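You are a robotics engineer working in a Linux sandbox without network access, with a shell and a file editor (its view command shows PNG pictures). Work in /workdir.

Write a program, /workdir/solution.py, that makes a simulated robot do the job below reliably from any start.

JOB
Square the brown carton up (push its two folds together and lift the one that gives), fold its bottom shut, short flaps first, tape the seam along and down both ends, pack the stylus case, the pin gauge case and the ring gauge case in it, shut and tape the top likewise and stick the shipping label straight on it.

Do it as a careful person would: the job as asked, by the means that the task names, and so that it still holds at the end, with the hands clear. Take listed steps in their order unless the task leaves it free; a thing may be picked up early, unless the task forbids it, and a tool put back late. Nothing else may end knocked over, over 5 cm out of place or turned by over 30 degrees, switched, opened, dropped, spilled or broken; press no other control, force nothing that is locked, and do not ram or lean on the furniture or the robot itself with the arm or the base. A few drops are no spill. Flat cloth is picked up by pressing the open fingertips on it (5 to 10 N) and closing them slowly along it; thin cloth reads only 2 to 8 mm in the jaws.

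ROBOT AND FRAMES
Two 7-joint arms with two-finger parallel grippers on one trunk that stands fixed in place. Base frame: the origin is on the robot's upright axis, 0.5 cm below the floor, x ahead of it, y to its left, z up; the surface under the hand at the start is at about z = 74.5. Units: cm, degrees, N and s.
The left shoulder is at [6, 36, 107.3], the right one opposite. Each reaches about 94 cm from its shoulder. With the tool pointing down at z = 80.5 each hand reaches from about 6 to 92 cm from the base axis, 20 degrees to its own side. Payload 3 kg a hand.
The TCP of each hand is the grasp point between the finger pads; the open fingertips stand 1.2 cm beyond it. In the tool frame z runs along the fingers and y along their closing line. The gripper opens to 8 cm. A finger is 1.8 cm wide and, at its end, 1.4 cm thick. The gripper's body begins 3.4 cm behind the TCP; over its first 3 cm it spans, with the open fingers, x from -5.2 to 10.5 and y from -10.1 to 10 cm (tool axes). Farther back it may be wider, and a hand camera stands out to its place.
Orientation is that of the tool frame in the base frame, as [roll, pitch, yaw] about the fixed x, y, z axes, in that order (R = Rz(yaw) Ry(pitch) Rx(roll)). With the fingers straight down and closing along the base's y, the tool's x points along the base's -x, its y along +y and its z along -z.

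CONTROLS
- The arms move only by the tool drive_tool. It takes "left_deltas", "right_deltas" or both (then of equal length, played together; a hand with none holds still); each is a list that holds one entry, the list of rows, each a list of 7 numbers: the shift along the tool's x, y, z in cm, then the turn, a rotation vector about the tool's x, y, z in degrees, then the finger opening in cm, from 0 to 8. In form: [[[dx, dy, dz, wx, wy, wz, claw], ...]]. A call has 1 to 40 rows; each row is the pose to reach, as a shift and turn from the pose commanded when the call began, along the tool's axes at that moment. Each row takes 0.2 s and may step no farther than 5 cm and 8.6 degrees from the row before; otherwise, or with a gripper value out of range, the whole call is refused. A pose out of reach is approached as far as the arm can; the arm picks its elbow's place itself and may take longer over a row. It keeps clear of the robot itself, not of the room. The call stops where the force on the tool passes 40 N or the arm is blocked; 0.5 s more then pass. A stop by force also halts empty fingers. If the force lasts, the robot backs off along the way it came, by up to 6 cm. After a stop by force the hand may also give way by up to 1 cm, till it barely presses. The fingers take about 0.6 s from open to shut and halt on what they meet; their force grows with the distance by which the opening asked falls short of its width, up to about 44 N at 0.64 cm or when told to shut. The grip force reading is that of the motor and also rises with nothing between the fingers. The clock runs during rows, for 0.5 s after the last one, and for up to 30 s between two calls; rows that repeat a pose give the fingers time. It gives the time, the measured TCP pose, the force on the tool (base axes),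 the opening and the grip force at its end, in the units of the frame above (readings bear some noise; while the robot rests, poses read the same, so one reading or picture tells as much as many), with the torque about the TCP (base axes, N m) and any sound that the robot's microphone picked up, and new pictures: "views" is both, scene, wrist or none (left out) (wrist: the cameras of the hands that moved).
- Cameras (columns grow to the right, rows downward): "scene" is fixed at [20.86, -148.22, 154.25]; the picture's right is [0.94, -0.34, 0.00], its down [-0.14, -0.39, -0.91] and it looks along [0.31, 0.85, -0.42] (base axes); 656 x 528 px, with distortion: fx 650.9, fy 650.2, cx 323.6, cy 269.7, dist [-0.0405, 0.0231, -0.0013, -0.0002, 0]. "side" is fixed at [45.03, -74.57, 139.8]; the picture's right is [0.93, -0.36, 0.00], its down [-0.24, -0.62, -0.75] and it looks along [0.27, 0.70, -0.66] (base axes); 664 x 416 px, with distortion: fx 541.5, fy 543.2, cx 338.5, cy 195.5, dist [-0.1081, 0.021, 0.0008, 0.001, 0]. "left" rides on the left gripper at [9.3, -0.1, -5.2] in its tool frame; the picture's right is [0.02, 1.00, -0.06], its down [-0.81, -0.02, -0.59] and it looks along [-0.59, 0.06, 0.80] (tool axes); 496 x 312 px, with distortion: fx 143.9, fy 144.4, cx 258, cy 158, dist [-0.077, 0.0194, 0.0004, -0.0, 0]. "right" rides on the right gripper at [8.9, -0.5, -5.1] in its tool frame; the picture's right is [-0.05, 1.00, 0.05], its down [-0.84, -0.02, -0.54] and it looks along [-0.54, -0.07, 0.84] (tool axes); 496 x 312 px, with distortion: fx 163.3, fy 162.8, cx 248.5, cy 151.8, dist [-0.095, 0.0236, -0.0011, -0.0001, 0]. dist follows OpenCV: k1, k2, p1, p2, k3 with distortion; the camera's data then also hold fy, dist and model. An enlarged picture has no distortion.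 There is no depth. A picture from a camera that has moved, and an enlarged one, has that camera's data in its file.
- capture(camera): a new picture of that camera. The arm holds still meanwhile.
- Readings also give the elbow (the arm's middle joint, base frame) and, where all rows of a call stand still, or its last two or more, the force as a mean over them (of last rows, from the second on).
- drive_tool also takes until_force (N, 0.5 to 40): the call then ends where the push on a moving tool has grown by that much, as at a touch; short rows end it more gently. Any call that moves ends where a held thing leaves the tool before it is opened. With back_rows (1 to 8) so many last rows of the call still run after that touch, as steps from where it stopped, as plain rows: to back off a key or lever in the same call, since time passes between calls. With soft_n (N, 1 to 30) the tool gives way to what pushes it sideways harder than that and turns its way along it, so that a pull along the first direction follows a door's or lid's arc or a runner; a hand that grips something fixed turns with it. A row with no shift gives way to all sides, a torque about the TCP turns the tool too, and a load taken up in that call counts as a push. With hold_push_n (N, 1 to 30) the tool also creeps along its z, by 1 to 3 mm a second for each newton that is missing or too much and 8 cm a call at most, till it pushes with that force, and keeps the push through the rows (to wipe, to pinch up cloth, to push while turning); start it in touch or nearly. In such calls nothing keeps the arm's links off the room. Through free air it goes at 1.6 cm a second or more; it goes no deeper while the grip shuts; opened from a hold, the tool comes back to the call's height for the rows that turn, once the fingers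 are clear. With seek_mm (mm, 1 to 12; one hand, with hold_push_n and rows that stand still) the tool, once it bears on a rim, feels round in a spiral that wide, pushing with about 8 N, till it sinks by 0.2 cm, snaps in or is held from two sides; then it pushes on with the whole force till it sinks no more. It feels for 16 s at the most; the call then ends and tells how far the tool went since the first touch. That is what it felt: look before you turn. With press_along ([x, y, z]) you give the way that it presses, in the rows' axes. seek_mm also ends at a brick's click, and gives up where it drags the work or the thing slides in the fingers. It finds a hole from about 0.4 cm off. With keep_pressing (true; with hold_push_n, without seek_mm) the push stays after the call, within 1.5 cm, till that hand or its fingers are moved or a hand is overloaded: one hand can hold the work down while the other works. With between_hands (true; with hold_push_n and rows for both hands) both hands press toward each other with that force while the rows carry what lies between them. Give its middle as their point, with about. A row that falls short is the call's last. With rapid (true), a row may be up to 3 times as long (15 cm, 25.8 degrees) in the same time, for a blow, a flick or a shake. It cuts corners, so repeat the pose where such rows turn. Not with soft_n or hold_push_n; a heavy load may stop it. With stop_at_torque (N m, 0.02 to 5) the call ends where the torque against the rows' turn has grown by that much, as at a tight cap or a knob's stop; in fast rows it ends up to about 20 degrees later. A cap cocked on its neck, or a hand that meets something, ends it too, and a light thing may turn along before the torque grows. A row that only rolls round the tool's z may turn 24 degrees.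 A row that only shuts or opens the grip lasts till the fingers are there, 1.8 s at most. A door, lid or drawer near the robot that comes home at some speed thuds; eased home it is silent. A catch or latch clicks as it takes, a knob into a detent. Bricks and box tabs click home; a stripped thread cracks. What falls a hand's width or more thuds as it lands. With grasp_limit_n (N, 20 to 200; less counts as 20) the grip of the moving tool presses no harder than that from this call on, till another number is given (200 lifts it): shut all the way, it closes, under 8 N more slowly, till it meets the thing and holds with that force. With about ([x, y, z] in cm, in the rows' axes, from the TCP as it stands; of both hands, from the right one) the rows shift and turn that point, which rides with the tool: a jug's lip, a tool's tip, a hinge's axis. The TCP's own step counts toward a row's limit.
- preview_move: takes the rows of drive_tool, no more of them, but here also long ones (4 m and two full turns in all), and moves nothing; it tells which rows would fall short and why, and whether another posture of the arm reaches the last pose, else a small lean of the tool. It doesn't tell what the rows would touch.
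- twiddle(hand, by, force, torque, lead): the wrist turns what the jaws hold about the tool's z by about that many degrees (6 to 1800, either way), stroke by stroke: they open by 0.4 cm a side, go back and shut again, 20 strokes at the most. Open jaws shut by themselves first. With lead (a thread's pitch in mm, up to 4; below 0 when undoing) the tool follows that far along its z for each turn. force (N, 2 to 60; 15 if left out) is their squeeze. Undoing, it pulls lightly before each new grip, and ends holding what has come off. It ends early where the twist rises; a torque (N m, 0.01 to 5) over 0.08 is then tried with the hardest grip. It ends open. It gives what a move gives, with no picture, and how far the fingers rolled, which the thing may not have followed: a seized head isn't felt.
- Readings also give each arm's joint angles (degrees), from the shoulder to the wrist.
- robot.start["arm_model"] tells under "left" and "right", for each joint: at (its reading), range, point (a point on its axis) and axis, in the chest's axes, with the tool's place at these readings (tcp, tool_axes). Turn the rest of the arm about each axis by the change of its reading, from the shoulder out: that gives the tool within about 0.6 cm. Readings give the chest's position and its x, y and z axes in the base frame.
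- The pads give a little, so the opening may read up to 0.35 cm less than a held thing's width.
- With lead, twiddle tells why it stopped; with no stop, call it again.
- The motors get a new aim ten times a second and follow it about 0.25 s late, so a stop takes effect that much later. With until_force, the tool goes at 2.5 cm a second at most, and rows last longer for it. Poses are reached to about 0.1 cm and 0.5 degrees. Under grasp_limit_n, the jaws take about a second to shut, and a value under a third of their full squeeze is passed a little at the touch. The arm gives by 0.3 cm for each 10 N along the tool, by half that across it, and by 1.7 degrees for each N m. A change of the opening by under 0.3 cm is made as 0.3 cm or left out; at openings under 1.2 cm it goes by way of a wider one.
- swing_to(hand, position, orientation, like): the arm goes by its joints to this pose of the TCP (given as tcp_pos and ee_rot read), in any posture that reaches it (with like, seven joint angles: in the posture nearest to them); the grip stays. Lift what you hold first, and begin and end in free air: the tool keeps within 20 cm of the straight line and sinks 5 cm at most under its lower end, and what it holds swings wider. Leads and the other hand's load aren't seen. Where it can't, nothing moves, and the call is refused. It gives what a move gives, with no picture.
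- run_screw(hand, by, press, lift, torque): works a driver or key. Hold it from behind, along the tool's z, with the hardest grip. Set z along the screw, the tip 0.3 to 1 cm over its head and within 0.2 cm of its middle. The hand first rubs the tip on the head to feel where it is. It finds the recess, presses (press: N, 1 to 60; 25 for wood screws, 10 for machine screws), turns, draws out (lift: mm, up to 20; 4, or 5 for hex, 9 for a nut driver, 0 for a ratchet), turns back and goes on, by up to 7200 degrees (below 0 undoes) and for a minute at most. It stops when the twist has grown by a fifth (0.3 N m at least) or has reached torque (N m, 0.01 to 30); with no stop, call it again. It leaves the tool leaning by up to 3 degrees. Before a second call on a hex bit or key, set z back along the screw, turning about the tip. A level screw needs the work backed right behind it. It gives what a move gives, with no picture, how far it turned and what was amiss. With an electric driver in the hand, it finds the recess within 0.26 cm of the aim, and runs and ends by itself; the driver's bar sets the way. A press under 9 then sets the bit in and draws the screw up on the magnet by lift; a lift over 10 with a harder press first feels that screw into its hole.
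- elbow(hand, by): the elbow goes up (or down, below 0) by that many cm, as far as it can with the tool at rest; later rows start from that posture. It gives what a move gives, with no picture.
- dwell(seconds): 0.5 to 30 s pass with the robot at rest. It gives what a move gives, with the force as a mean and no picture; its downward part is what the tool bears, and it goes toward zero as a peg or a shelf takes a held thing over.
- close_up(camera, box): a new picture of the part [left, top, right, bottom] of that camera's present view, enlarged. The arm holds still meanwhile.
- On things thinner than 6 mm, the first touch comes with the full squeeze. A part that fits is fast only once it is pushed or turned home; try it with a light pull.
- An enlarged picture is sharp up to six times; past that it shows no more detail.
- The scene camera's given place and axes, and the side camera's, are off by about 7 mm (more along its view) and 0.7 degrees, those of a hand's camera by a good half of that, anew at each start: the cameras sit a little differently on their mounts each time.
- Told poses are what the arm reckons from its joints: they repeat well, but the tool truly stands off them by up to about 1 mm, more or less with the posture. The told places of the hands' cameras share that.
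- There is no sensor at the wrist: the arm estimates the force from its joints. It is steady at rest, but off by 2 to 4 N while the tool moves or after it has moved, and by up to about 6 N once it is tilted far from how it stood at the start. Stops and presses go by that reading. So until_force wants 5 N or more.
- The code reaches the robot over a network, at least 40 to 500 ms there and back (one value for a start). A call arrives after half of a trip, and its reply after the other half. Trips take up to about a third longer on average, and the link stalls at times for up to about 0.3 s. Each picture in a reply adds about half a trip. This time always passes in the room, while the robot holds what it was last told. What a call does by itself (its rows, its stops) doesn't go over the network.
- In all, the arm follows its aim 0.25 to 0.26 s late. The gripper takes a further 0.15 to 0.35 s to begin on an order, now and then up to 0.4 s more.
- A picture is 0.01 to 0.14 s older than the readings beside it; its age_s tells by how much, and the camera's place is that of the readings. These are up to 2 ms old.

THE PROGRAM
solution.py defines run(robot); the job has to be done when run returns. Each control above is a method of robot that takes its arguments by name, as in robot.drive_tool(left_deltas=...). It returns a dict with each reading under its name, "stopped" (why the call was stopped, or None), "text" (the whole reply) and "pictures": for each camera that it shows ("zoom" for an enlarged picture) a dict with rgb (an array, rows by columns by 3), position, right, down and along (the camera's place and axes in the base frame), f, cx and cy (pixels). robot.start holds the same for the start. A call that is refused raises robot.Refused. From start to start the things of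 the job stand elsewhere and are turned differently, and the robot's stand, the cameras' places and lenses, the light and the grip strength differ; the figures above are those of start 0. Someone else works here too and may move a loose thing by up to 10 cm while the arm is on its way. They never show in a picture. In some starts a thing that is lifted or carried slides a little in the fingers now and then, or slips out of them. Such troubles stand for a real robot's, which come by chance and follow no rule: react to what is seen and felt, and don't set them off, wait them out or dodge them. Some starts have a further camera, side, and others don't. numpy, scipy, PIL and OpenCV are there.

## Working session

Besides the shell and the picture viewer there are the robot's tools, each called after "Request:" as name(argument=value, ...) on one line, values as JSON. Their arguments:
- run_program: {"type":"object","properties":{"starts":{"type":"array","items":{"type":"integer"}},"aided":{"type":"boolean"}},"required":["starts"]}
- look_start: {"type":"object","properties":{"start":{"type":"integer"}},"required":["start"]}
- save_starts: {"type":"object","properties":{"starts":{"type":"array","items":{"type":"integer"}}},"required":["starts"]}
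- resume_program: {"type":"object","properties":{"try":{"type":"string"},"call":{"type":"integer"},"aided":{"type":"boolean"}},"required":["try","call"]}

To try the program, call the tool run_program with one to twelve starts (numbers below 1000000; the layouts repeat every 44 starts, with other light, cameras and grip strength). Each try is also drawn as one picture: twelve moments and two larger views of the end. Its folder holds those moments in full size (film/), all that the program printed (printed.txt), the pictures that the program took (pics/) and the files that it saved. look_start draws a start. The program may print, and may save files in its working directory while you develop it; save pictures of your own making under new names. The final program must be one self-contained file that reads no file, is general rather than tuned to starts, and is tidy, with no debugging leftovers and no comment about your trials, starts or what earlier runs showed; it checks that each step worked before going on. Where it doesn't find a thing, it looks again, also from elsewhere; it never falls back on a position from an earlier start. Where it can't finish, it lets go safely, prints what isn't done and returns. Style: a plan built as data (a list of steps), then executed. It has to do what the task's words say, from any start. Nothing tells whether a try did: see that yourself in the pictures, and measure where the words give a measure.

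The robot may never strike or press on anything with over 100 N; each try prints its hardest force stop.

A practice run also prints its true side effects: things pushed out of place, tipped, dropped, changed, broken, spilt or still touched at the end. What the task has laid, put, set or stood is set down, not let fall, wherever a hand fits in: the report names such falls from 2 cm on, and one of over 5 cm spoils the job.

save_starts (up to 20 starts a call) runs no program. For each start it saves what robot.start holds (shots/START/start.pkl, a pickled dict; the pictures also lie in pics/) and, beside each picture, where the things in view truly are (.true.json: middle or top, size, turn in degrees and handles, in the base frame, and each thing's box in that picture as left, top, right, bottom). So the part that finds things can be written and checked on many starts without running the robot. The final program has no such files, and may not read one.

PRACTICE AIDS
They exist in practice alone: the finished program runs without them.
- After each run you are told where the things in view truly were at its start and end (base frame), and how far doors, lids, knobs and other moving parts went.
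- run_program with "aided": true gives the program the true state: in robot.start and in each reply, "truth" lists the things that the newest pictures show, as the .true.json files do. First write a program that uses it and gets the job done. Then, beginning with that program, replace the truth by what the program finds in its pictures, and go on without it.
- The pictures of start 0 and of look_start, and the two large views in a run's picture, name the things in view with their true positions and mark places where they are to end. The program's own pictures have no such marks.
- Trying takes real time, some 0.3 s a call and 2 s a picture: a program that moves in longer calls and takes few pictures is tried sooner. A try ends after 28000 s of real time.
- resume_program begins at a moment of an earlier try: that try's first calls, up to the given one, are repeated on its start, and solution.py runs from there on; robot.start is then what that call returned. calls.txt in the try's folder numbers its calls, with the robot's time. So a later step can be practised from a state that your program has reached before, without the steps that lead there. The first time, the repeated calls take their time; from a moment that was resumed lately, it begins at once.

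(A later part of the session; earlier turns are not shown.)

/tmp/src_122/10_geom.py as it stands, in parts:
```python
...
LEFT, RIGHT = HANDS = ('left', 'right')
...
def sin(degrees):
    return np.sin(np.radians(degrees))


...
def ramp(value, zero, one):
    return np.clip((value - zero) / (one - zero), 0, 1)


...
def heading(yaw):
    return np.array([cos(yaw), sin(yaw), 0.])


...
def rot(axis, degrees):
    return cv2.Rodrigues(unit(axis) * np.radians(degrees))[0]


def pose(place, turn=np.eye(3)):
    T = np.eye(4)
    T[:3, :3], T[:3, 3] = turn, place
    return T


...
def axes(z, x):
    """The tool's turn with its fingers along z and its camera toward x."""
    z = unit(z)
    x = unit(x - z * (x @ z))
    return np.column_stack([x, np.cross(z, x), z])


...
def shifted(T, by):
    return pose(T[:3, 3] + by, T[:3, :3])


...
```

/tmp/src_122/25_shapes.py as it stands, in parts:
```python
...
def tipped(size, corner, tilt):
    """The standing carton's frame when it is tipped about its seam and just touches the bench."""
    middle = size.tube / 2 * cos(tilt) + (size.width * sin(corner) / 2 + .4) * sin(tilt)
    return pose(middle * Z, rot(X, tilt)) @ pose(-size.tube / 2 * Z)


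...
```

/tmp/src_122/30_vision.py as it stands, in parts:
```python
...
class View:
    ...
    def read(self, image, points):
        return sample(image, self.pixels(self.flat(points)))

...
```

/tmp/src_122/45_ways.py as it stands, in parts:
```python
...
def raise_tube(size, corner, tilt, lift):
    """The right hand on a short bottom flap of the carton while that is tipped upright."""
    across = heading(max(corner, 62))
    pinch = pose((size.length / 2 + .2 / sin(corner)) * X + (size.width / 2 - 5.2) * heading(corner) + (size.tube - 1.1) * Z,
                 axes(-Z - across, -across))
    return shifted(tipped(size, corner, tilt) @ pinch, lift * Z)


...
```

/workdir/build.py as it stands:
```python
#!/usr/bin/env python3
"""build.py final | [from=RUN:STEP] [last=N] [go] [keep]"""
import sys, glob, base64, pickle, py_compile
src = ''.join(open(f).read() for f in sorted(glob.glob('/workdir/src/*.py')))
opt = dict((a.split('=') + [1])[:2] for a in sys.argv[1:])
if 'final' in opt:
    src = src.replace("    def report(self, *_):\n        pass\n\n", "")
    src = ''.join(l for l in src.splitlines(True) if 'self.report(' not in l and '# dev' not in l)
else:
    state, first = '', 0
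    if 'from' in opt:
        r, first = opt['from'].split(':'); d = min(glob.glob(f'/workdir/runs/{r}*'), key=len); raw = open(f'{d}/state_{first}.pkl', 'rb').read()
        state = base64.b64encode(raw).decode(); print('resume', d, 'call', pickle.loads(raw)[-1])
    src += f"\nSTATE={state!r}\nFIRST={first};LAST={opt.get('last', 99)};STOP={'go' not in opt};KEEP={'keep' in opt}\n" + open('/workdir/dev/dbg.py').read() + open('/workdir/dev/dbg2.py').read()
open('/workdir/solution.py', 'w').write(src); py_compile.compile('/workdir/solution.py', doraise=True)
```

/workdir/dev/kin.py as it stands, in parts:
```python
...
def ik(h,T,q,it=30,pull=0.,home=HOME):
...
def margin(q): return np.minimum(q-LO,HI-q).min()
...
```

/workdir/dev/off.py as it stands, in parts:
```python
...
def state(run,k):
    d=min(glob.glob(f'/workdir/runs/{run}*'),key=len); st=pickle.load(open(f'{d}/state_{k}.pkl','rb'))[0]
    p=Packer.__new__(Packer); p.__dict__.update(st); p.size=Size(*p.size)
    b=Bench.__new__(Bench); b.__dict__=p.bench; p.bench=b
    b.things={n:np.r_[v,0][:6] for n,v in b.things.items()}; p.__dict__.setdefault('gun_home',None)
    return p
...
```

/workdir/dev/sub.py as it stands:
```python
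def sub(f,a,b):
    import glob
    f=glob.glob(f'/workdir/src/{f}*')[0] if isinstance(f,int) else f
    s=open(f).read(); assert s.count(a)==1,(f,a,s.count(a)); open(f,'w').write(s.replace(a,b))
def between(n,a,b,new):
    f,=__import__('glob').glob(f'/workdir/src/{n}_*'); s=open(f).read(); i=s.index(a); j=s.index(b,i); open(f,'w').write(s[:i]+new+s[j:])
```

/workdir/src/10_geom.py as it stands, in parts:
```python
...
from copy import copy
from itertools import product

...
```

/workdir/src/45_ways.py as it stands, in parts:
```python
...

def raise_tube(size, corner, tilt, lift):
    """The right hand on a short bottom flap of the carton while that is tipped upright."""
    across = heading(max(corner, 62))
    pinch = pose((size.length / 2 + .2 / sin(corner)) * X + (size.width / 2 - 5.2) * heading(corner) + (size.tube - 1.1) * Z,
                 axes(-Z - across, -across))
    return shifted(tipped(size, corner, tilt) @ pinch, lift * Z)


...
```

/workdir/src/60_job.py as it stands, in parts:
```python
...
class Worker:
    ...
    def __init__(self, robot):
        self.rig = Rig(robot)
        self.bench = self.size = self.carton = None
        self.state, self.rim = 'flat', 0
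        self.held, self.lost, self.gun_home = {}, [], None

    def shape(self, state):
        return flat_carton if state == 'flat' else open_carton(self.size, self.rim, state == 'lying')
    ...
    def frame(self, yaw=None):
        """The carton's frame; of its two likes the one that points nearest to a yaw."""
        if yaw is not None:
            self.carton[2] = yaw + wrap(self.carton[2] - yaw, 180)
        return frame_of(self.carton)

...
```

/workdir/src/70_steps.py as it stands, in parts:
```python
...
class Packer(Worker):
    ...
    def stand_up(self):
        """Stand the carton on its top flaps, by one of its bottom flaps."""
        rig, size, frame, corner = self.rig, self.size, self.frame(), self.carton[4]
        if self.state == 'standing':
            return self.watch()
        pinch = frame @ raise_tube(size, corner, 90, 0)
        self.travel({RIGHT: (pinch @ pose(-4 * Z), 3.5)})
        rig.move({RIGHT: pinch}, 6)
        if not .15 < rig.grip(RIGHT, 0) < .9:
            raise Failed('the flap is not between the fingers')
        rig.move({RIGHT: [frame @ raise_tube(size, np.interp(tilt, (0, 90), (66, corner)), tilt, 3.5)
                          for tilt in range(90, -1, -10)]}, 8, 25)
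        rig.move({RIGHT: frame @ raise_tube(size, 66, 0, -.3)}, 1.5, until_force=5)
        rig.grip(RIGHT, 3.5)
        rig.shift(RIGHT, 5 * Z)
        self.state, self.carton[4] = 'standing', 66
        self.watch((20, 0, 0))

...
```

```bash
cd /workdir && cat > /tmp/k2.py <<'E'
exec(open('/workdir/dev/off.py').read())
import kin,os
def tube(size,corner,tilt,lift,bend):
    across = heading(max(corner, 62))
    pinch = pose((size.length / 2 + .2 / sin(corner)) * X + (size.width / 2 - 5.2) * heading(corner) + (size.tube - 1.1) * Z,
                 rot(across,bend)@axes(-Z - across, -across))
    return shifted(tipped(size, corner, tilt) @ pinch, lift * Z)
rng=np.random.default_rng(0)
for d in ['122_start59','122_start80','122_start37','122_start64','120_start18','117_start12','117_start8','120_start14','122_start38','117_start3']:
    p=state(d,4); f=p.frame(); s=''
    for bend in (0,12,-12):
        T=f@tube(p.size,p.carton[4],90,0,bend)@pose(-4*Z)
        best=(-9,kin.HOME)
        for q0 in ([10,0,0,150,150,30,0],[40,0,0,150,-150,30,0],[10,30,30,150,150,30,-150],[10,30,-30,150,150,30,-150],[-50,30,100,150,0,-10,0],[90,30,-60,150,60,-20,0],[60,30,-30,150,-150,30,100]):
            q,e=kin.ik(RIGHT,T,q0,60,.1)
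            if e<.1 and kin.margin(q)>best[0]: best=(kin.margin(q),q)
        s+=f'| {bend}: m{best[0]:.0f} {best[1].round(0).astype(int)}'
    print(d[-11:],p.carton[[0,1,2,4]].round(0),s)
E
python3 /tmp/k2.py | sed 's/  */ /g'; grep -n "Could not\|step " runs/122_start59/printed.txt | head -20; grep -n "swing" runs/122_start59/calls.txt | head; 
```

```text
122_start59 [ 61. -16. -99. 54.] | 0: m-9 [ 0 0 0 120 0 60 0]| 12: m1 [ 8 10 3 158 163 44 -143]| -12: m-9 [ 0 0 0 120 0 60 0]
122_start80 [ 68. -11. -98. 66.] | 0: m-9 [ 0 0 0 120 0 60 0]| 12: m0 [ -74 72 69 145 -161 40 119]| -12: m18 [ 5 16 13 138 -146 22 -172]
122_start37 [ 60. -8. -110. 66.] | 0: m18 [ 17 4 17 156 -134 35 -168]| 12: m13 [ 16 4 16 158 -151 39 -162]| -12: m21 [ 18 5 17 153 -116 33 -175]
122_start64 [ 63. -11. -109. 67.] | 0: m20 [ 14 3 14 154 -139 30 -169]| 12: m7 [ 13 3 14 156 -157 34 -162]| -12: m22 [ 14 4 14 152 -119 29 -178]
120_start18 [ 62. -17. -97. 55.] | 0: m2 [ -99 73 70 161 -160 40 117]| 12: m10 [ 4 3 3 161 154 41 -138]| -12: m-9 [ 0 0 0 120 0 60 0]
117_start12 [ 60. -10. 262. 65.] | 0: m-9 [ 0 0 0 120 0 60 0]| 12: m-9 [ 0 0 0 120 0 60 0]| -12: m15 [ 10 7 13 153 -149 27 -161]
117_start8 [ 61. -9. -98. 60.] | 0: m-9 [ 0 0 0 120 0 60 0]| 12: m-9 [ 0 0 0 120 0 60 0]| -12: m16 [ 11 5 14 151 -148 25 -159]
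120_start14 [ 58. -4. -79. 66.] | 0: m7 [ -80 68 74 155 -152 35 112]| 12: m16 [ 11 3 9 155 148 35 -137]| -12: m-9 [ 0 0 0 120 0 60 0]
122_start38 [ 51. 2. -86. 65.] | 0: m2 [ 18 5 21 157 -162 32 -156]| 12: m-9 [ 0 0 0 120 0 60 0]| -12: m20 [ 19 5 20 154 -143 27 -164]
117_start3 [ 59. -5. 248. 57.] | 0: m20 [ 21 7 20 154 -128 39 -164]| 12: m17 [ 21 7 19 157 -143 44 -160]| -12: m22 [ 21 7 20 152 -112 36 -170]
1:Could not stand it bottom up: a pose is out of reach.
2:Could not stand it bottom up: a pose is out of reach.
3:Could not stand it bottom up: a pose is out of reach.
4:Could not stand it bottom up: a pose is out of reach.
5:Could not stand it bottom up: a pose is out of reach.
6:Could not stand it bottom up: a pose is out of reach.
```

```bash
cd /workdir && python3 - <<'E'
exec(open('dev/sub.py').read())
sub(10,'from itertools import product','from itertools import cycle, product')
sub(45,'''def raise_tube(size, corner, tilt, lift):
    """The right hand on a short bottom flap of the carton while that is tipped upright."""''','''def raise_tube(size, corner, tilt, lift, bend=0):
    """The right hand on a short bottom flap of the carton while that is tipped upright. It may bend the flap at first."""''')
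sub(45,'''                 axes(-Z - across, -across))
    return shifted(tipped''','''                 rot(across, bend * ramp(tilt, 40, 80)) @ axes(-Z - across, -across))
    return shifted(tipped''')
sub(60,'''        self.held, self.lost, self.gun_home = {}, [], None
''','''        self.held, self.lost, self.gun_home = {}, [], None
        self.flap_bends = cycle((0, 15, -15))
''')
sub(70,'''by one of its bottom flaps."""
        rig, size, frame, corner = self.rig, self.size, self.frame(), self.carton[4]
''','''by one of its bottom flaps.

        The wrist is near its limit at that flap, so each new attempt takes it from another angle."""
        rig, size, frame, corner, bend = self.rig, self.size, self.frame(), self.carton[4], next(self.flap_bends)
''')
sub(70,'raise_tube(size, corner, 90, 0)','raise_tube(size, corner, 90, 0, bend)')
sub(70,'(66, corner)), tilt, 3.5)','(66, corner)), tilt, 3.5, bend)')
E
./build.py go && python3 dev/dry.py 122_start38 | tail -5; ./build.py from=122_start59:4 go
```

```text
    rig, size, frame, corner, bend = self.rig, self.size, self.frame(), self.carton[4], next(self.flap_bends)
                                                                                             ^^^^^^^^^^^^^^^
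AttributeError: 'Packer' object has no attribute 'flap_bends'

dry run done
resume /workdir/runs/122_start59 call 126
```

```bash
cd /workdir && cat dev/dbg.py dev/dbg2.py | head -120; cat dev/dry.py
```

```text
# ================= development layer
import pickle, base64, traceback, time
np.set_printoptions(precision=2, suppress=True, linewidth=200)
def log(*a):
    with open('log.txt', 'a') as f: print(*a, file=f)
DBG = {'n': 0, 'truth': {}, 'fresh': {}, 'views': []}
_call, _drive, _look = Rig.call, Rig.drive, Rig.look
def call(self, control, **kw):
    DBG['n'] += 1
    r = _call(self, control, **kw)
    if r.get('truth'):
        DBG['fresh'] = {t['name']: t for t in r['truth']}; DBG['truth'].update(DBG['fresh'])
    if control == 'swing_to': log(f"#{DBG['n']} t={r['t']} swing", kw['hand'], np.array(r[kw['hand'] + '_joint angles']).round())
    return r
def drive(self, paths, options):
    try: return _drive(self, paths, options)
    finally:
        r = self.reading; msg = f"#{DBG['n']} t={r['t']}"
        for h, p in paths.items():
            e = apart(p[-1][0], self.tool(h))
            msg += f" {h[0]}:{self.tool(h)[:3,3].round(1)} e={e[0]:.2f} F={self.force(h).round()} g={self.opening(h):.1f}"
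            q = np.array(r[h + '_joint angles'])
            if min((q - [-166, -99, -166, 6, -165, -33, -209]).min(), ([166, 99, 166, 174, 165, 179, 119] - q).min()) < 6 or abs(q[0]) > 125: msg += f" q={q.round()}"
            if r[h + '_elbow'][1] * SIDE[h] < 16: msg += f" el={np.round(r[h + '_elbow'])}"
        skip = ('stops so far', 't:', 'left_', 'right_', 'chest', 'truth')
        extra = ' | '.join(l for l in r['text'].split('\n') if l and not l.startswith(skip) and 'joints allow' not in l)
        log(' '.join(msg.replace('. ', ' ').replace('.]', ']').split()), angles(), 'TOUCH' if 'as was asked' in extra else extra[:220])
def angles():
    return ' '.join(f"{''.join(w[0] for w in n[13:].split()[:2])}={t['now']:.0f}" for n, t in sorted(DBG['fresh'].items()) if 'now' in t and n.startswith('brown') and abs(t['now']) > 1.6 and n[13:] not in ('back wall',) and not (abs(t['now'] - 90) < 1.2 and ('wall' in n or 'bottom' in n))) + place()
def place():
    t = DBG['fresh'].get('brown carton inside')
    if not t: return ''
    now = np.r_[t.get('centre', t.get('top')), t['yaw']]
    if abs(now - DBG.get('place', 0)).max() < .25: return ''
    DBG['place'] = now
    return ' @' + ','.join(f'{v:g}' for v in now)
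def look(self, hand, at=None):
    v = _look(self, hand, at); v.n = DBG['n']
    DBG['views'].append((DBG['n'], hand, v.picture, v.tool, self.opening(hand), dict(DBG['fresh'])))
    return v
Rig.call, Rig.drive, Rig.look = call, drive, look
from PIL import Image
def report(self, what, score, values, shape, views):
    w = what.replace(' found', ''); t = DBG['truth'].get(w) or DBG['truth'].get('red ' + w) or (what == 'carton' and self.state == 'standing' and DBG['fresh'].get('brown carton inside'))
    log(f'   {what} {score:.2f}', ' '.join(f'{v:.2f}' for v in values), *(['| true', t.get('centre', t.get('top')), t['yaw']] if t else []), angles() if what == 'carton' else '')
    if views: pickle.dump((what, self.state, self.size and tuple(self.size), self.rim, self.carton, values, [(v.picture, v.tool, v.clear > .5, {k: x for k, x in v.eye.items() if k != 'last'}) for v in views], dict(DBG['truth'])), open(f'rep_{views[-1].n:03d}_{what.split()[0]}.pkl', 'wb'))
    for v in views:
        im = v.picture['rgb'].copy(); bodies = shape(values); c = np.concatenate(bodies)
        a, b, s, n = outline(bodies, v)
        for p in v.pixels(v.flat(c[a] + s * (c[b] - c[a]))):
            if abs(p).max() < 5000: cv2.circle(im, tuple(int(round(x)) for x in p), 1, (0, 255, 0), -1)
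        Image.fromarray(im).save(f"fit_{v.n:03d}_{what.split()[0]}.jpg")
Worker.report = report
def dump(packer, k):
    rig = packer.rig; state = dict(packer.__dict__); del state['rig']
    eyes = {h: {a: b for a, b in e.items() if a != 'last'} for h, e in rig.eyes.items()}
    if state['bench']: state['bench'] = state['bench'].__dict__
    state['held'] = {h: tuple(l) for h, l in state['held'].items()}
    if state['size']: state['size'] = tuple(state['size'])
    pickle.dump((state, rig.aim, rig.claw, eyes, DBG['n']), open(f'state_{k}.pkl', 'wb'))
_init = Packer.__init__
def init(self, robot):
    _init(self, robot)
    if STATE:
        state, self.rig.aim, self.rig.claw, self.rig.eyes, DBG['n'] = pickle.loads(base64.b64decode(STATE))
        self.__dict__.update(state)
        for h in HANDS:
            if apart(self.rig.aim[h], self.rig.tool(h))[0] > 1.2: self.rig.aim[h], self.rig.claw[h] = self.rig.tool(h), round(self.rig.opening(h), 1)
        if 'homes' in state:
            six = lambda v: np.r_[v, 0][:6]
            self.gun_home = six(self.homes[GUN]) if GUN in self.homes else None; self.held = {h: (*l, six(self.homes[l[0]])) for h, l in self.held.items()}; del self.homes
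            if self.bench: self.bench['things'] = {n: six(v) for n, v in self.bench['things'].items()}
        self.held = {h: Load(*l) for h, l in self.held.items()}
        if self.size: self.size = Size(*self.size)
        if self.bench: b = Bench.__new__(Bench); b.__dict__ = self.bench; self.bench = b
Packer.__init__ = init
def peek(rig, p, r, cam='scene'):
    pic = DBG.get(cam) or DBG.setdefault(cam, rig.call('capture', camera=cam)['pictures'][cam])
    d = np.asarray(p) - pic['position']; z = d @ pic['along']; c = np.array([d @ pic['right'], d @ pic['down']]) / z * pic['f'] + [pic['cx'], pic['cy']]
    size = np.array(pic['rgb'].shape[1::-1]); half = size * min(pic['f'] * r / z / size[1], .5); c = np.clip(c, half, size - half)
    rig.call('close_up', camera=cam, box=[int(x) for x in np.r_[c - half, c + half]])
def wrapped(k, step):
    def action(packer, *a):
        if DBG.get('step') != k: dump(packer, k)
        DBG['step'] = k
        log(f"== {k} {step.what} (call {DBG['n']})")
        try: return step.action(packer, *a)
        except Exception as e:
            log('!!', repr(e)[:300] if isinstance(e, Failed) else traceback.format_exc()[-900:], [f'{f.name}:{f.lineno}' for f in traceback.extract_tb(e.__traceback__)][1:5])
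            if packer.carton is not None: peek(packer.rig, packer.carton[[0, 1, 3]] + 10 * Z, 28)
            if STOP: raise KeyboardInterrupt
            raise
    return step._replace(action=action)
PLAN = [wrapped(k, s) for k, s in enumerate(PLAN)][FIRST:LAST]
_run = run
def run(robot):
    packers = []
    def keep(self, robot): init(self, robot); packers.append(self)
    Packer.__init__ = keep
    try:
        _run(robot); dump(packers[0], DBG.get('step', 98) + 1); log(f"== end (call {DBG['n']})")
    except KeyboardInterrupt: pass
    except Exception: log('!! crash', traceback.format_exc()[-600:])
    if KEEP: pickle.dump(DBG, open('data.pkl', 'wb'))
"""Runs the plan's code from step 2 on without a robot and without its checks, to catch plain errors. usage: dry.py RUN"""
import sys,glob,re,pickle,traceback,time
src=''.join(open(f).read() for f in sorted(glob.glob('/workdir/src/*.py')))
off=open('/workdir/dev/off.py').read().replace("for f in sorted(glob.glob('/workdir/src/*.py')): exec(compile(open(f).read(),f,'exec'))","")
exec(compile(re.sub(r'raise Failed\(.*','pass',src),'/workdir/solution.py','exec')); exec(off)
rng=np.random.default_rng(0); d=min(glob.glob(f'/workdir/runs/{sys.argv[1]}*'),key=len); V=dict(zip(HANDS,survey_views(d)))
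class Fake(Rig):
    def __init__(s): s.aim={h:pose([50,25*SIDE[h],110],down(0)) for h in HANDS}; s.claw=dict.fromkeys(HANDS,8); s.heard=''
    def tool(s,h): return s.aim[h]
    def force(s,h): return rng.normal(0,6,3)
    def opening(s,h): return max(s.claw[h],2.2)
    def winding(s,h): return rng.uniform(0,140,3)
    def call(s,*a,**k): return {}
    def press(s,h,way,*a): return .3*way
    def clasp(s,h,w,**k): Rig.clasp(s,h,w,**k); return w
    def sounds(s): return 'rip'
    def swing(s,h,T): s.aim[h]=T
    def look(s,h,at=None): return V[h]
    def drive(s,paths,options):
        for h,p in paths.items():
            rows(s.aim[h],p); Ts=[s.aim[h]]+[T for T,_ in p]
            assert all(apart(a,b)[0]<5 and apart(a,b)[1]<8.6 for a,b in zip(Ts,Ts[1:])) and all(0<=o<=8 for _,o in p)
            s.aim[h],s.claw[h]=p[-1]
        return False
p=state(sys.argv[1],2); p.rig=Fake(); p.watch(); p.sight(LEFT,PINS)
p=state(sys.argv[1],2); p.rig=Fake()
Worker.watch=lambda s,*a:s.rest(); Worker.sight=lambda *a:0; Worker.seek=lambda *a:True; Packer.find_label=lambda s,v,r:v
def guard(what,f,*a):
    t=time.time()
    try: f(*a)
    except Exception: print(what,traceback.format_exc()[-700:])
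    if time.time()-t>4: print(what,round(time.time()-t),'s')
for k,step in list(enumerate(PLAN))[2:]:
    guard(step.what,step.action,p,*step.arguments)
    if k==8:
        for face in (1,2,3):
            p.take(GUN); p.lose(RIGHT); guard('recover',p.recover); p.bench.things[GUN][5]=face; guard(f'face {face}',p.take,GUN); guard('recover',p.recover)
print('dry run done')
```

```bash
cd /workdir && python3 -V && sed -i "s/p.__dict__.setdefault('gun_home',None)/p.__dict__.setdefault('gun_home',None); p.flap_bends=cycle((15,))/" dev/off.py && sed -i "s/del state\['rig'\]/del state['rig'], state['flap_bends']/" dev/dbg.py && python3 dev/dry.py 122_start38 | tail -5; ./build.py from=122_start59:4 go
```

```text
Python 3.13.15
dry run done
resume /workdir/runs/122_start59 call 126
```

Request:
resume_program(try="122_start59", call=126)

```text
start 59: the program ran to its end; ended at 1333 s after 466 calls; force stops 1, the hardest at 40 N; side effects: none; picture: runs/123_start59/film.png
truly, at the start (base frame, cm): brown carton middle [64.9, -17.4, 74.0], turned -133.0 degrees; stylus case middle [50.5, -2.0, 75.1], turned -35.0 degrees; brown carton inside top [62.0, -14.7, 80.6], turned -133.0 degrees; pin gauge case middle [67.5, 15.6, 75.3], turned 57.0 degrees; ring gauge case middle [66.6, 6.3, 75.4], turned -123.0 degrees; shipping label middle [86.3, 14.2, 81.4], turned -117.0 degrees; brown carton back top flap middle [61.8, -32.0, 74.9], turned to 0.0 degrees (shut 90.0, open 0.0); brown carton back wall middle [56.1, -26.6, 74.9], turned to 178.0 degrees (shut 90.0, open 0.0); brown carton right top flap middle [59.5, -33.9, 74.3], turned to -0.0 degrees (shut 90.0, open 0.0); brown carton front top flap middle [70.6, -22.8, 74.0], turned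 to 0.0 degrees (shut 90.0, open 0.0); brown carton right wall middle [54.1, -28.8, 74.3], turned to 2.0 degrees (shut 90.0, open 0.0); brown carton left top flap middle [72.3, -20.3, 74.7], turned to 0.0 degrees (shut 90.0, open 0.0); brown carton left wall middle [66.9, -15.2, 74.7], turned to 2.0 degrees (shut 90.0, open 0.0); brown carton back bottom flap middle [50.5, -21.2, 74.9], turned to 0.0 degrees (shut 90.0, open 0.0); brown carton right bottom flap middle [48.7, -23.7, 74.3], turned to -0.0 degrees (shut 90.0, open 0.0); brown carton front bottom flap middle [59.2, -12.0, 74.0], turned to 0.0 degrees (shut 90.0, open 0.0)
truly, at the end (base frame, cm): brown carton middle [59.5, -10.4, 78.6], turned -168.0 degrees; stylus case middle [62.8, -3.7, 75.8], turned -77.0 degrees; brown carton inside top [58.1, -3.9, 74.6], turned -168.0 degrees; pin gauge case middle [53.9, -3.6, 76.0], turned 100.0 degrees; ring gauge case middle [59.2, -6.5, 75.7], turned 101.0 degrees; shipping label middle [58.3, -5.6, 83.4], turned -78.0 degrees; brown carton right top flap middle [51.9, -5.2, 82.8], turned to 90.0 degrees (shut 90.0, open 0.0); brown carton back top flap middle [57.4, -0.7, 83.2], turned to 90.3 degrees (shut 90.0, open 0.0); brown carton front top flap middle [58.8, -7.2, 83.2], turned to 90.3 degrees (shut 90.0, open 0.0); brown carton back wall middle [56.7, 2.5, 78.6], turned to 90.3 degrees (shut 90.0, open 0.0); brown carton right wall middle [48.8, -5.9, 78.6], turned to 89.7 degrees (shut 90.0, open 0.0)
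truly, parts that move: brown carton back top flap turns from 90 (shut) to 0 (open) degrees: 0 at the start, -138.4 to 90.4 on the way, 90.3 at the end; brown carton back wall turns from 90 (shut) to 0 (open) degrees: 178 at the start, 45 to 178 on the way, 90.3 at the end; brown carton right top flap turns from 90 (shut) to 0 (open) degrees: -0 at the start, -139.3 to 109.5 on the way, 90 at the end; brown carton front top flap turns from 90 (shut) to 0 (open) degrees: 0 at the start, -136.5 to 90.4 on the way, 90.3 at the end; brown carton right wall turns from 90 (shut) to 0 (open) degrees: 2 at the start, 2 to 135 on the way, 89.7 at the end; brown carton left top flap turns from 90 (shut) to 0 (open) degrees: 0 at the start, -139.7 to 109.2 on the way, 90 at the end; brown carton left wall turns from 90 (shut) to 0 (open) degrees: 2 at the start, 2 to 135 on the way, 89.7 at the end; brown carton back bottom flap turns from 90 (shut) to 0 (open) degrees: 0 at the start, 0 to 90.4 on the way, 90 at the end
Could not stand it bottom up: a pose is out of reach.
Could not put the tape gun back: stopped in row 29 (right hand): the held thing left the tool; the commanded pose is now the measured one.
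Could not pack the ring gauge case: swing_to was refused: it found no way there; nothing moved.
Could not tape the top: the tape has parted at the far end.
Could not step back: stopped in row 30 (right hand): the held thing left the tool; the commanded pose is now the measured one.
```

```bash
cd /workdir && grep -n "^==\|^!!" runs/123_start59/log.txt | cut -c1-200; cat sq.sh gl.sh
```

```text
1:== 4 stand it bottom up (call 126)
4:!! OutOfReach('a pose is out of reach') ['stand_up:1799', 'move:229', 'follow:237', 'drive:2183']
9:== 4 stand it bottom up (call 136)
22:== 5 fold the short bottom flaps (call 149)
31:== 6 fold the long bottom flaps (call 158)
61:== 7 tape the bottom (call 189)
115:== 8 put the tape gun back (call 242)
117:!! Failed('stopped in row 29 (right hand): the held thing left the tool; the commanded pose is now the measured one') ['return_gun:1930', 'set_down:1489', 'reach:1326', 'travel:1300']
135:== 8 put the tape gun back (call 266)
183:== 9 turn the carton over (call 308)
193:== 10 spread the top flaps (call 318)
206:== 11 pack the stylus case (call 332)
223:== 12 pack the pin gauge case (call 347)
240:== 13 pack the ring gauge case (call 362)
253:!! Refusal('swing_to was refused: it found no way there; nothing moved') ['pack:1985', 'reach:1326', 'travel:1308', 'travel:1308']
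263:== 13 pack the ring gauge case (call 386)
280:== 14 raise the top flaps (call 401)
289:== 15 fold the short top flaps (call 412)
307:== 16 fold the long top flaps (call 430)
336:== 17 tape the top (call 460)
363:!! Failed('the tape has parted at the far end') ['tape_seam:1913']
377:== 17 tape the top (call 506)
424:== 18 put the tape gun back (call 553)
434:== 19 peel the label off the feeder (call 564)
444:== 20 stick the label on (call 572)
455:== 21 press the label down (call 582)
462:== 22 take the hands clear (call 588)
467:== end (call 592)
#!/bin/bash
# squeeze log lines
sed -E 's/ el=\[[^]]*\]//g; s/ t=[0-9.]*//; s/ [lr]w=[0-9]*//g; s/ +/ /g; s/\(the readings.*//; s/; the commanded.*//' | cut -c1-${1:-200}
#!/bin/bash
# gun log: ./gl.sh RUNDIR FROMCALL N
awk -v c="#$2" '$1==c{f=1} f' runs/$1*/log.txt | grep -v '^   tape gun [-0-9]' | grep -v 'g=3.0.*g=3.0' | grep -v 'l:\[ *3[78]\.*[0-9]* *20\.*[0-9]* *11[89]' | sed -E 's/ l:\[[^]]*\] e=[0-9.]* F=\[[^]]*\] g=0.0//; s/e=0\.[0-9]* //g; s/F=\[ *-?[0-5]\.? +-?[0-5]\.? +-?[0-5]\.?\] //g' | ./sq.sh 150 | head -$3
```

View /workdir/runs/123_start59/film.png

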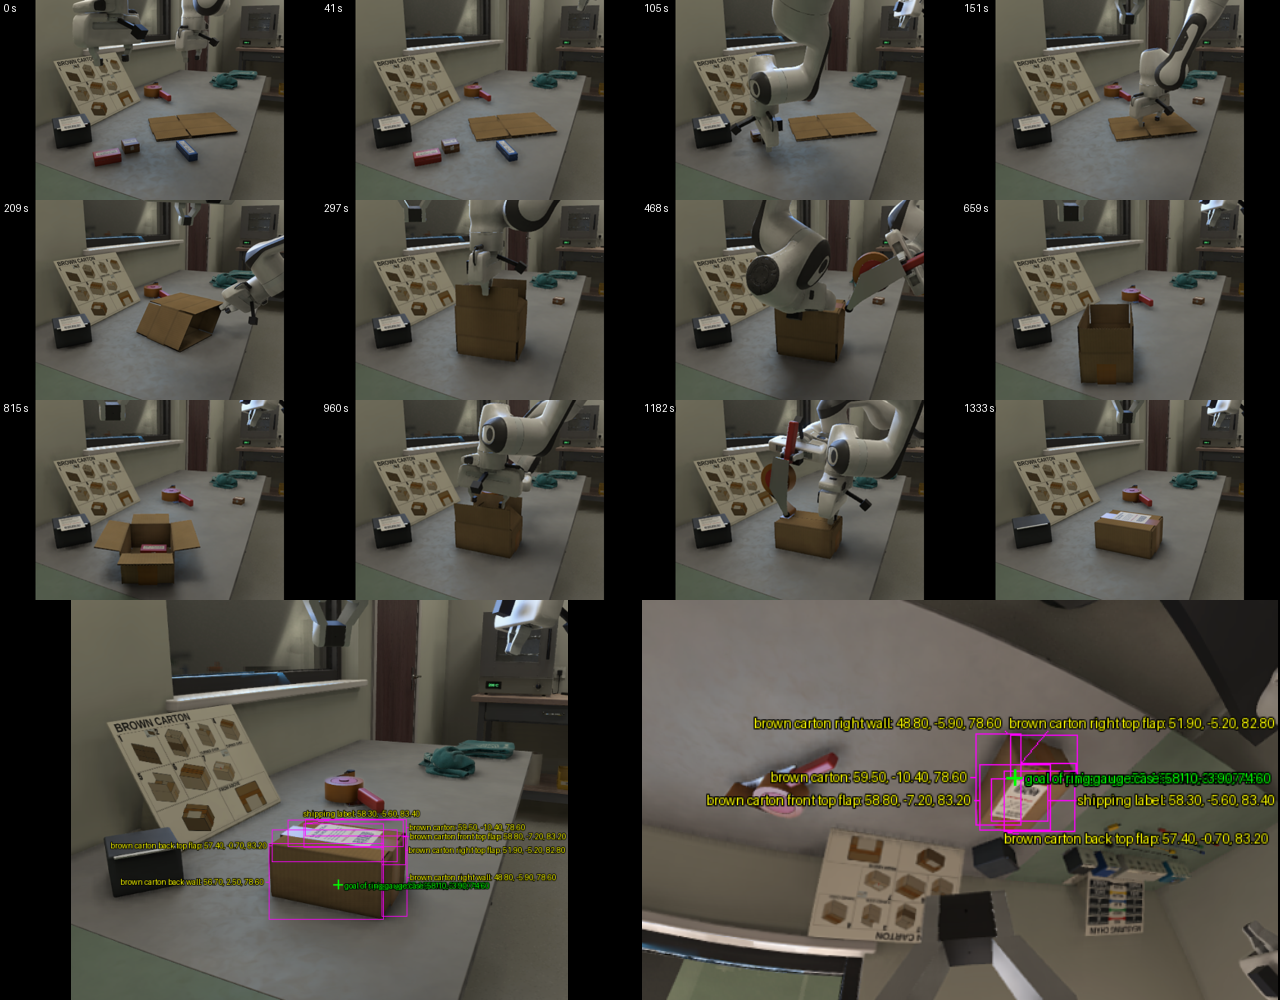

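```bash
cd /workdir && sed -n '61,183p' runs/123_start59/log.txt | grep -v '^   tape gun [-0-9]' | sed -E 's/e=0\.[0-9]* //g; s/F=\[ *-?[0-3]\.? +-?[0-3]\.? +-?[0-3]\.?\] //g; s/ [a-z][bt]=-?[0-9]*//g' | ./sq.sh 140
```

```text
== 7 tape the bottom (call 189)
#190 r:[ 84.4 -43.4 95.4] g=8.0 
 tape gun found 1.65 89.55 -46.69 326.98 73.80 1.00 0.00 
#193 r:[ 85.9 -44.2 76.7] g=6.0 
#194 r:[ 85.8 -44.2 76.7] g=2.2 
#195 r:[ 85.8 -44.3 76.7] g=2.2 
#196 r:[ 71.9 -42.8 76.8] F=[ 4 -1 -0] g=2.2 
#197 r:[ 71.9 -42.8 76.8] g=6.0 
#198 r:[ 71.9 -42.9 80.6] g=6.0 
#199 r:[ 79.3 -47.6 91.4] g=8.0 
 tape gun found 1.66 75.52 -45.20 327.32 73.80 1.01 0.00 
#202 r:[ 79.2 -47.5 80.4] g=6.0 
#203 r:[ 79.7 -47.8 76.4] g=6.0 
#204 r:[ 79.6 -47.8 76.4] g=2.2 
#205 r:[ 79.6 -47.8 76.4] g=2.2 
#206 r:[ 79.4 -47.6 82.3] F=[ 1 -0 -5] g=2.2 
#207 r:[ 74.5 -3.5 102.2] F=[-3 -2 -7] g=2.2 
#208 r:[ 72.1 3.8 104 ] F=[-2 -3 -8] g=2.2 
#209 l:[ 57.5 12.4 107.7] g=8.0 
 grasp 0.74 4.66 2.36 9.69 
#212 l:[48.6 -4.4 97 ] g=8.0 
#213 l:[48.8 -4.7 91.2] F=[-0 -0 12] g=4.7 
#214 l:[48.8 -4.7 91 ] F=[-1 -1 13] g=4.6 
#216 l:[48.8 -4.8 90.9] F=[-2 0 16] g=4.6 
#217 l:[48.8 -4.8 90.9] F=[-2 0 18] g=4.6 
#218 r:[ 70.1 3.4 104 ] F=[-1 -1 -6] g=2.2 
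#219 r:[ 69.8 3.2 104 ] F=[ 2 -1 -6] g=2.2 
#220 r:[ 69.5 3.1 104.1] F=[ 2 0 -8] g=2.2 heard: rip
#221 r:[ 68.9 3 107.9] F=[-0 0 -9] g=2.2 heard: rip, rip
#222 r:[ 62.4 0.8 110.1] F=[-1 -1 -8] g=2.2 
#223 r:[ 62.4 0.7 109.9] F=[-2 -1 -7] g=2.2 
#224 r:[ 62.4 0.7 109.8] F=[-2 -1 -4] g=2.2 
#225 r:[ 62.4 0.7 109.8] g=2.2 heard: rip
#226 l:[55.2 3.7 91.2] g=7.0 
#227 l:[55.1 3.7 91 ] F=[-4 -1 4] g=7.0 
#228 l:[55.2 3.7 91 ] F=[-4 -1 8] g=7.0 
#229 l:[55.2 3.7 91 ] F=[-3 -1 16] g=7.0 
#230 l:[55.3 3.7 91 ] F=[-2 1 20] g=7.0 
#231 l:[55.3 3.6 91 ] e=1.12 F=[-2 1 26] g=7.0 
#232 r:[ 47.5 -4.4 109.8] F=[ 1 -0 10] g=2.2 heard: rip, rip, rip, rip
#233 r:[ 31.2 -10 102 ] F=[-2 -1 -7] g=2.2 
#234 r:[ 30 -10.4 99.5] F=[-2 -0 -6] g=2.2 q=[ 17 -15 -5 169 90 84 -39] 
#235 r:[ 30.4 -10.2 99.6] F=[-3 -2 -8] g=2.2 
#236 r:[ 30.7 -10.1 99.6] F=[-3 -2 -8] g=2.2 
#237 r:[ 31 -10 99.5] F=[-7 -3 -8] g=2.2 heard: rip
#238 r:[31.5 -9.8 96.3] F=[-6 -4 -5] g=2.3 
#239 r:[32 -9.7 96.2] F=[-6 -2 -6] g=2.4 heard: rip, rip
#240 r:[ 40 -6.9 103 ] F=[-10 -5 -4] g=2.4 heard: snap
#241 r:[ 37.8 -16 101.4] F=[-3 -0 -7] g=2.2 
#242 l:[54.5 5.7 96.1] g=7.0 
== 8 put the tape gun back (call 242)
#243 r:[ 54.3 -28.6 93.3] e=27.98 g=0.0 l:[ 38.3 25.5 113.6] g=0.0 stopped in row 29 (right hand): the held thing left the tool
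!! Failed('stopped in row 29 (right hand): the held thing left the tool
#246 l:[ 38.3 25.5 113.6] g=3.0 r:[ 54.3 -28.6 93.3] g=3.0 
#247 l:[ 37.6 26 118.4] g=3.0 r:[ 54.6 -30.1 97.8] F=[-2 -0 -4] g=3.0 
#248 l:[ 38 25.9 113.8] g=0.0 r:[ 38 -30.1 113.7] g=0.0 
 carton 0.68 56.31 9.46 11.60 73.80 88.91 90.00 88.33 
#251 l:[ 38 20 119] g=0.0 r:[ 38 -27.9 119 ] g=0.0 
#254 l:[ 38 20 119] g=0.0 r:[ 38 -28 118.9] g=0.0 
 tape gun found 0.80 44.93 -5.51 14.12 73.80 0.93 2.00 
== 8 put the tape gun back (call 266)
#267 r:[ 50.3 -5.3 102.8] g=8.0 l:[ 38.4 37.5 113.8] g=0.0 
 tape gun found 1.28 46.29 -5.13 12.83 73.80 0.96 1.00 
#272 r:[ 51.7 -5.1 102.8] g=8.0 
 tape gun found 1.42 46.36 -5.11 12.78 73.80 0.96 1.00 
#276 r:[44.2 -5.9 96 ] g=6.0 q=[123 68 -98 132 71 84 115] 
#277 r:[43.9 -5.9 95.6] e=15.00 g=6.0 q=[ 118 99 -106 132 88 110 119] right hand out of reach, approached as far as the arm can: row 3 (row 
#278 r:[ 43.9 -6 107.2] g=6.0 q=[ 114 88 -117 124 74 113 118] 
#279 swing right [ -52. 62. 111. 128. -56. 87. -111.]
#280 r:[42.2 -6.1 80.7] g=6.0 
#281 r:[42.2 -6.1 76.7] g=6.0 
#282 r:[42.2 -6 76.7] g=2.2 
#283 r:[42.2 -6.1 76.7] g=2.2 
#284 r:[ 55.1 -3.1 106.8] F=[-0 -1 -6] g=2.2 
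#285 r:[ 55.1 -3.1 106.8] F=[ 0 -1 -5] g=2.2 
#286 r:[ 61.3 -14.4 106.5] e=12.24 F=[ 1 -0 -4] g=2.2 q=[ -46 84 110 112 -88 102 -209] right hand out of reach, approached as far as the arm
#287 r:[ 61.3 -14.3 107.7] e=24.88 F=[ 1 1 -5] g=2.2 q=[ -45 86 113 111 -89 106 -209] right hand out of reach, approached as far as the arm 
#288 swing right [-58. 8. 50. 80. 30. 93. -86.]
#289 r:[ 73.5 -36.3 105.3] F=[ 0 -0 -6] g=2.2 
#290 r:[ 69.6 -58.8 82.4] g=2.2 
#291 r:[ 69.3 -59.9 76.6] g=2.2 
#292 r:[ 69.4 -59.9 76.6] g=5.2 
#293 r:[ 69.4 -60 82.5] g=5.2 
#294 r:[ 70.7 -51.7 91.4] g=8.0 
 tape gun found 1.53 70.66 -55.43 81.27 73.80 1.01 0.00 
#297 r:[ 71.3 -51.1 80.4] g=6.0 
#298 r:[ 71.4 -50.5 76.4] g=6.0 
#299 r:[ 71.3 -50.5 76.4] g=2.2 
#300 r:[ 71.3 -50.5 76.4] g=2.2 
#301 r:[ 71.4 -50.8 82.3] F=[ 1 -1 -6] g=2.2 
#302 r:[ 79.7 -47.9 79.4] F=[ 0 -0 -5] g=2.2 
#303 r:[ 79.7 -47.9 76.4] g=2.2 TOUCH
#304 r:[ 79.8 -47.9 76.4] g=5.2 
#305 r:[ 78.9 -47.5 82.3] g=5.2 
#306 r:[ 38.7 -19 114.5] g=0.0 
 carton 0.76 56.26 9.45 10.94 73.80 88.91 90.00 89.39 
== 9 turn the carton over (call 308)
```

```bash
cd /workdir && sed -n '246,256p;336,434p' runs/123_start59/log.txt | grep -v '^   tape gun [-0-9]' | sed -E 's/e=0\.[0-9]* //g; s/F=\[ *-?[0-3]\.? +-?[0-3]\.? +-?[0-3]\.?\] //g; s/ [a-z][bt]=-?[0-9]*//g' | ./sq.sh 170
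```

```text
#367 r:[ 53.4 -63.8 76.1] g=8.0 
#368 r:[ 53.4 -63.8 76.1] g=5.0 
#369 r:[ 53.4 -63.8 76.1] g=5.0 
#370 r:[ 53.4 -63.9 82.1] g=5.0 
#371 r:[56.5 7.5 92.3] e=5.16 g=5.0 q=[164 -81 -90 94 -81 89 43] l:[ 38.1 42.9 113.8] g=0.0 right hand out of reach, approached as far as the arm can: row 31 (row 31: joi
#372 r:[56.5 7.5 92.3] e=5.15 g=5.0 q=[164 -81 -90 94 -81 89 43] right hand out of reach, approached as far as the arm can: row 2 (row 2: joint 1 at its end (1 is at the 
#373 r:[56.6 7.4 96.6] e=8.63 g=5.0 q=[164 -72 -92 93 -72 87 42] right hand out of reach, approached as far as the arm can: row 2 (row 2: joint 1 at its end (1 is at the 
!! Refusal('swing_to was refused: it found no way there; nothing moved') ['pack:1985', 'reach:1326', 'travel:1308', 'travel:1308']
#377 l:[ 38.1 43 113.8] g=3.0 r:[56.6 7.4 96.6] g=5.0 q=[164 -72 -92 93 -72 87 42] 
#378 l:[ 37.4 43.4 118.7] g=3.0 r:[56.6 7.4 98.6] F=[-0 -0 -4] g=5.0 q=[164 -72 -90 92 -71 89 42] 
#379 r:[ 53.4 -64 79.3] g=5.0 l:[ 38 37.5 113.8] g=0.0 
== 17 tape the top (call 460)
#461 r:[ 79.2 -47.6 91.4] g=8.0 
 tape gun found 1.66 75.36 -45.21 327.05 73.80 1.02 0.00 
#464 r:[ 79 -47.7 80.3] g=6.0 
#465 r:[ 79.5 -48 76.5] g=6.0 
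#466 r:[ 79.5 -48 76.4] g=2.2 
#467 r:[ 79.5 -48 76.4] g=2.2 
#468 r:[ 79.2 -47.9 82.4] F=[ 0 -0 -6] g=2.2 
#469 r:[ 76.6 -7.8 102.2] F=[-2 -0 -7] g=2.2 
#470 r:[ 75.1 -0.4 104.1] F=[-2 -1 -8] g=2.2 
#471 l:[ 61.8 10.2 107.4] F=[ 0 -0 4] g=8.0 
 grasp 0.63 4.54 2.50 9.31 
#474 l:[50.5 -5.1 91.8] g=8.0 
#475 l:[50.7 -5.5 84.6] F=[ 1 3 12] g=1.6 
#476 l:[50.7 -5.5 84.6] F=[-2 5 21] g=1.6 
#478 l:[50.7 -5.5 84.6] F=[-2 7 26] g=1.6 
#479 l:[50.7 -5.5 84.6] F=[-3 8 30] g=1.6 
#480 r:[73.1 -0.6 97.8] F=[-2 -1 -9] g=2.2 
#481 r:[72.7 -0.7 97.8] F=[-0 -0 -9] g=2.2 
#482 r:[72.4 -0.8 97.9] F=[ 2 0 -9] g=2.2 heard: rip
#483 r:[ 71.9 -0.9 101.7] F=[ 0 -1 -9] g=2.2 heard: rip
#484 r:[ 65.1 -2.2 103.8] F=[-1 -1 -8] g=2.2 
#485 r:[ 65 -2.2 103.7] F=[-2 -1 -7] g=2.2 
#486 r:[ 65.1 -2.2 103.6] g=2.2 heard: snap, rip
#487 r:[ 65 -2.2 103.6] F=[-2 -2 4] g=2.2 
!! Failed('the tape has parted at the far end') ['tape_seam:1913']
#490 l:[50.6 -5.5 84.7] g=3.0 r:[ 65.1 -2.2 103.6] F=[-2 -2 5] g=2.2 
#491 l:[50.3 -5.5 88.4] e=1.22 g=3.0 r:[ 65.1 -2.2 105.3] F=[-2 -1 -8] g=2.2 
#492 r:[ 75.2 -34.3 90.5] e=17.88 g=0.0 l:[ 40.2 23.9 113.8] g=0.0 heard: rip | stopped in row 30 (right hand): the held thing left the tool
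#494 l:[ 40.2 23.9 113.8] g=3.0 r:[ 75.2 -34.3 90.5] g=3.0 
#495 l:[ 39.5 24.4 118.7] g=3.0 r:[ 75.4 -35.3 95.3] g=3.0 
#496 l:[ 40.2 23.9 113.8] g=0.0 r:[ 40.2 -32.1 113.8] g=0.0 
 carton 0.82 58.11 -4.09 11.81 73.80 90.52 85.00 34.19 
 tape gun moved 0.51 63.11 -24.39 -30.17 73.80 1.01 0.00 
#499 l:[ 38 20 119] g=0.0 r:[ 38 -28 119] g=0.0 
#502 l:[ 38 20 119] g=0.0 r:[ 38 -28.1 119 ] g=0.0 
 tape gun found 1.49 63.31 -24.00 -30.10 73.80 1.01 0.00 
== 17 tape the top (call 506)
#507 r:[ 67.1 -26.2 91.3] g=8.0 l:[ 40.1 24 113.8] g=0.0 
 tape gun found 1.57 63.04 -24.04 -29.38 73.80 1.02 0.00 
#510 r:[ 66.9 -26.2 80.3] g=6.0 
#511 r:[ 67.4 -26.5 76.4] g=6.0 
#512 r:[ 67.4 -26.5 76.4] g=2.2 
#513 r:[ 67.4 -26.5 76.4] g=2.2 
#514 r:[ 67.2 -26.4 82.3] F=[ 1 -1 -6] g=2.2 
#515 r:[ 76.6 -7.8 102.2] F=[-2 -1 -7] g=2.2 
#516 r:[ 75 -0.3 104.1] F=[-2 -0 -8] g=2.2 
#517 l:[ 61.5 10.1 107.9] g=8.0 
 grasp 0.63 4.57 2.52 17.08 
#520 l:[50.5 -5.4 91.8] g=8.0 q=[ 162 -39 -115 117 -53 47 89] 
#521 l:[ 50.4 -5.3 106.6] g=8.0 q=[150 -30 -97 112 -38 61 80] 
#522 swing left [ 57. 6. -14. 114. 0. 52. 55.]
#523 l:[50.5 -5.4 91.9] g=8.0 
#524 l:[50.6 -5.7 84.8] F=[ 1 -1 8] g=2.1 
#525 l:[50.6 -5.7 84.6] F=[-2 2 15] g=2.1 
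#527 l:[50.6 -5.7 84.6] F=[-4 3 20] g=2.1 
#528 l:[50.6 -5.7 84.6] F=[-5 4 24] g=2.1 
#529 r:[73 -0.6 97.8] F=[-2 -2 -8] g=2.2 
#530 r:[72.6 -0.7 97.8] F=[-0 -1 -9] g=2.2 
#531 r:[72.3 -0.7 97.8] F=[ 2 0 -8] g=2.2 
#532 r:[71.9 -0.8 97.8] F=[ 3 1 -8] g=2.2 heard: rip
#533 r:[ 71.4 -1 101.7] F=[ 2 -1 -10] g=2.3 heard: rip
#534 r:[ 65 -2.3 103.9] F=[-1 -0 -8] g=2.2 heard: rip
#535 r:[ 65 -2.3 103.7] F=[-2 -0 -8] g=2.2 
#536 r:[ 65 -2.2 103.6] g=2.2 heard: rip
#537 r:[ 65 -2.2 103.6] F=[-2 -0 4] g=2.2 
#538 l:[57.8 1.9 84.8] g=7.0 
#539 l:[57.8 1.9 84.7] F=[ 0 -1 6] g=7.0 
#540 l:[57.9 1.9 84.7] F=[ 0 0 12] g=7.0 
#541 l:[58 1.9 84.7] F=[-1 0 18] g=7.0 
#542 l:[58 1.8 84.7] F=[ 1 0 23] g=7.0 
#543 r:[ 49.4 -5.6 103.6] F=[ 2 -0 5] g=2.2 heard: rip, rip, rip, rip
#544 r:[32.4 -9.1 96 ] F=[-1 -0 -7] g=2.2 
#545 r:[31.2 -9.3 93.6] F=[ 0 -0 -8] g=2.2 q=[-81 50 91 168 97 32 -62] 
#546 r:[31.6 -9.2 93.6] F=[-1 -1 -9] g=2.2 
#547 r:[31.9 -9.1 93.6] F=[-1 -0 -9] g=2.2 
#548 r:[32.3 -9.1 93.6] F=[-4 -1 -8] g=2.2 
#549 r:[32.5 -9 93.6] F=[-6 -1 -9] g=2.2 heard: rip
#550 r:[33.1 -8.9 90.3] F=[-5 -1 -7] g=2.3 heard: rip, snap, rip
#551 r:[41.6 -7.1 96.9] F=[-6 -2 -9] g=2.4 heard: snap
#552 r:[ 38.3 -15.9 101.8] F=[-2 0 -9] g=2.3 
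#553 l:[57.4 3.9 89.7] g=7.0 
== 18 put the tape gun back (call 553)
#554 r:[ 76.6 -45.6 83.4] F=[ 1 -0 -5] g=2.3 q=[-145 -57 130 95 57 41 -4] l:[ 40 23.8 113.8] g=0.0 
#555 r:[ 79.4 -47.6 79.4] F=[ 2 -1 -4] g=2.3 q=[-149 -66 132 86 58 37 -3] l:[ 40 23.8 113.9] g=0.0 
#556 r:[ 79.4 -47.7 104.6] F=[ 1 -0 -6] g=2.3 q=[-141 -47 116 86 42 58 3] 
#558 r:[ 79.4 -47.6 79.2] F=[ 1 0 -4] g=2.3 q=[-150 -66 132 86 57 37 -3] 
#559 r:[ 79.4 -47.7 76.4] g=2.3 q=[-150 -70 132 84 61 36 -4] 
#560 r:[ 79.3 -47.7 76.5] g=5.3 q=[-150 -70 132 84 61 37 -4] 
#561 r:[ 77.9 -46.7 81.8] g=5.3 q=[-144 -63 128 92 60 39 -5] 
#562 r:[ 40.2 -32.1 113.8] g=0.0 
 carton 0.87 58.07 -4.06 11.60 73.80 90.00 90.00 91.38 
== 19 peel the label off the feeder (call 564)
```

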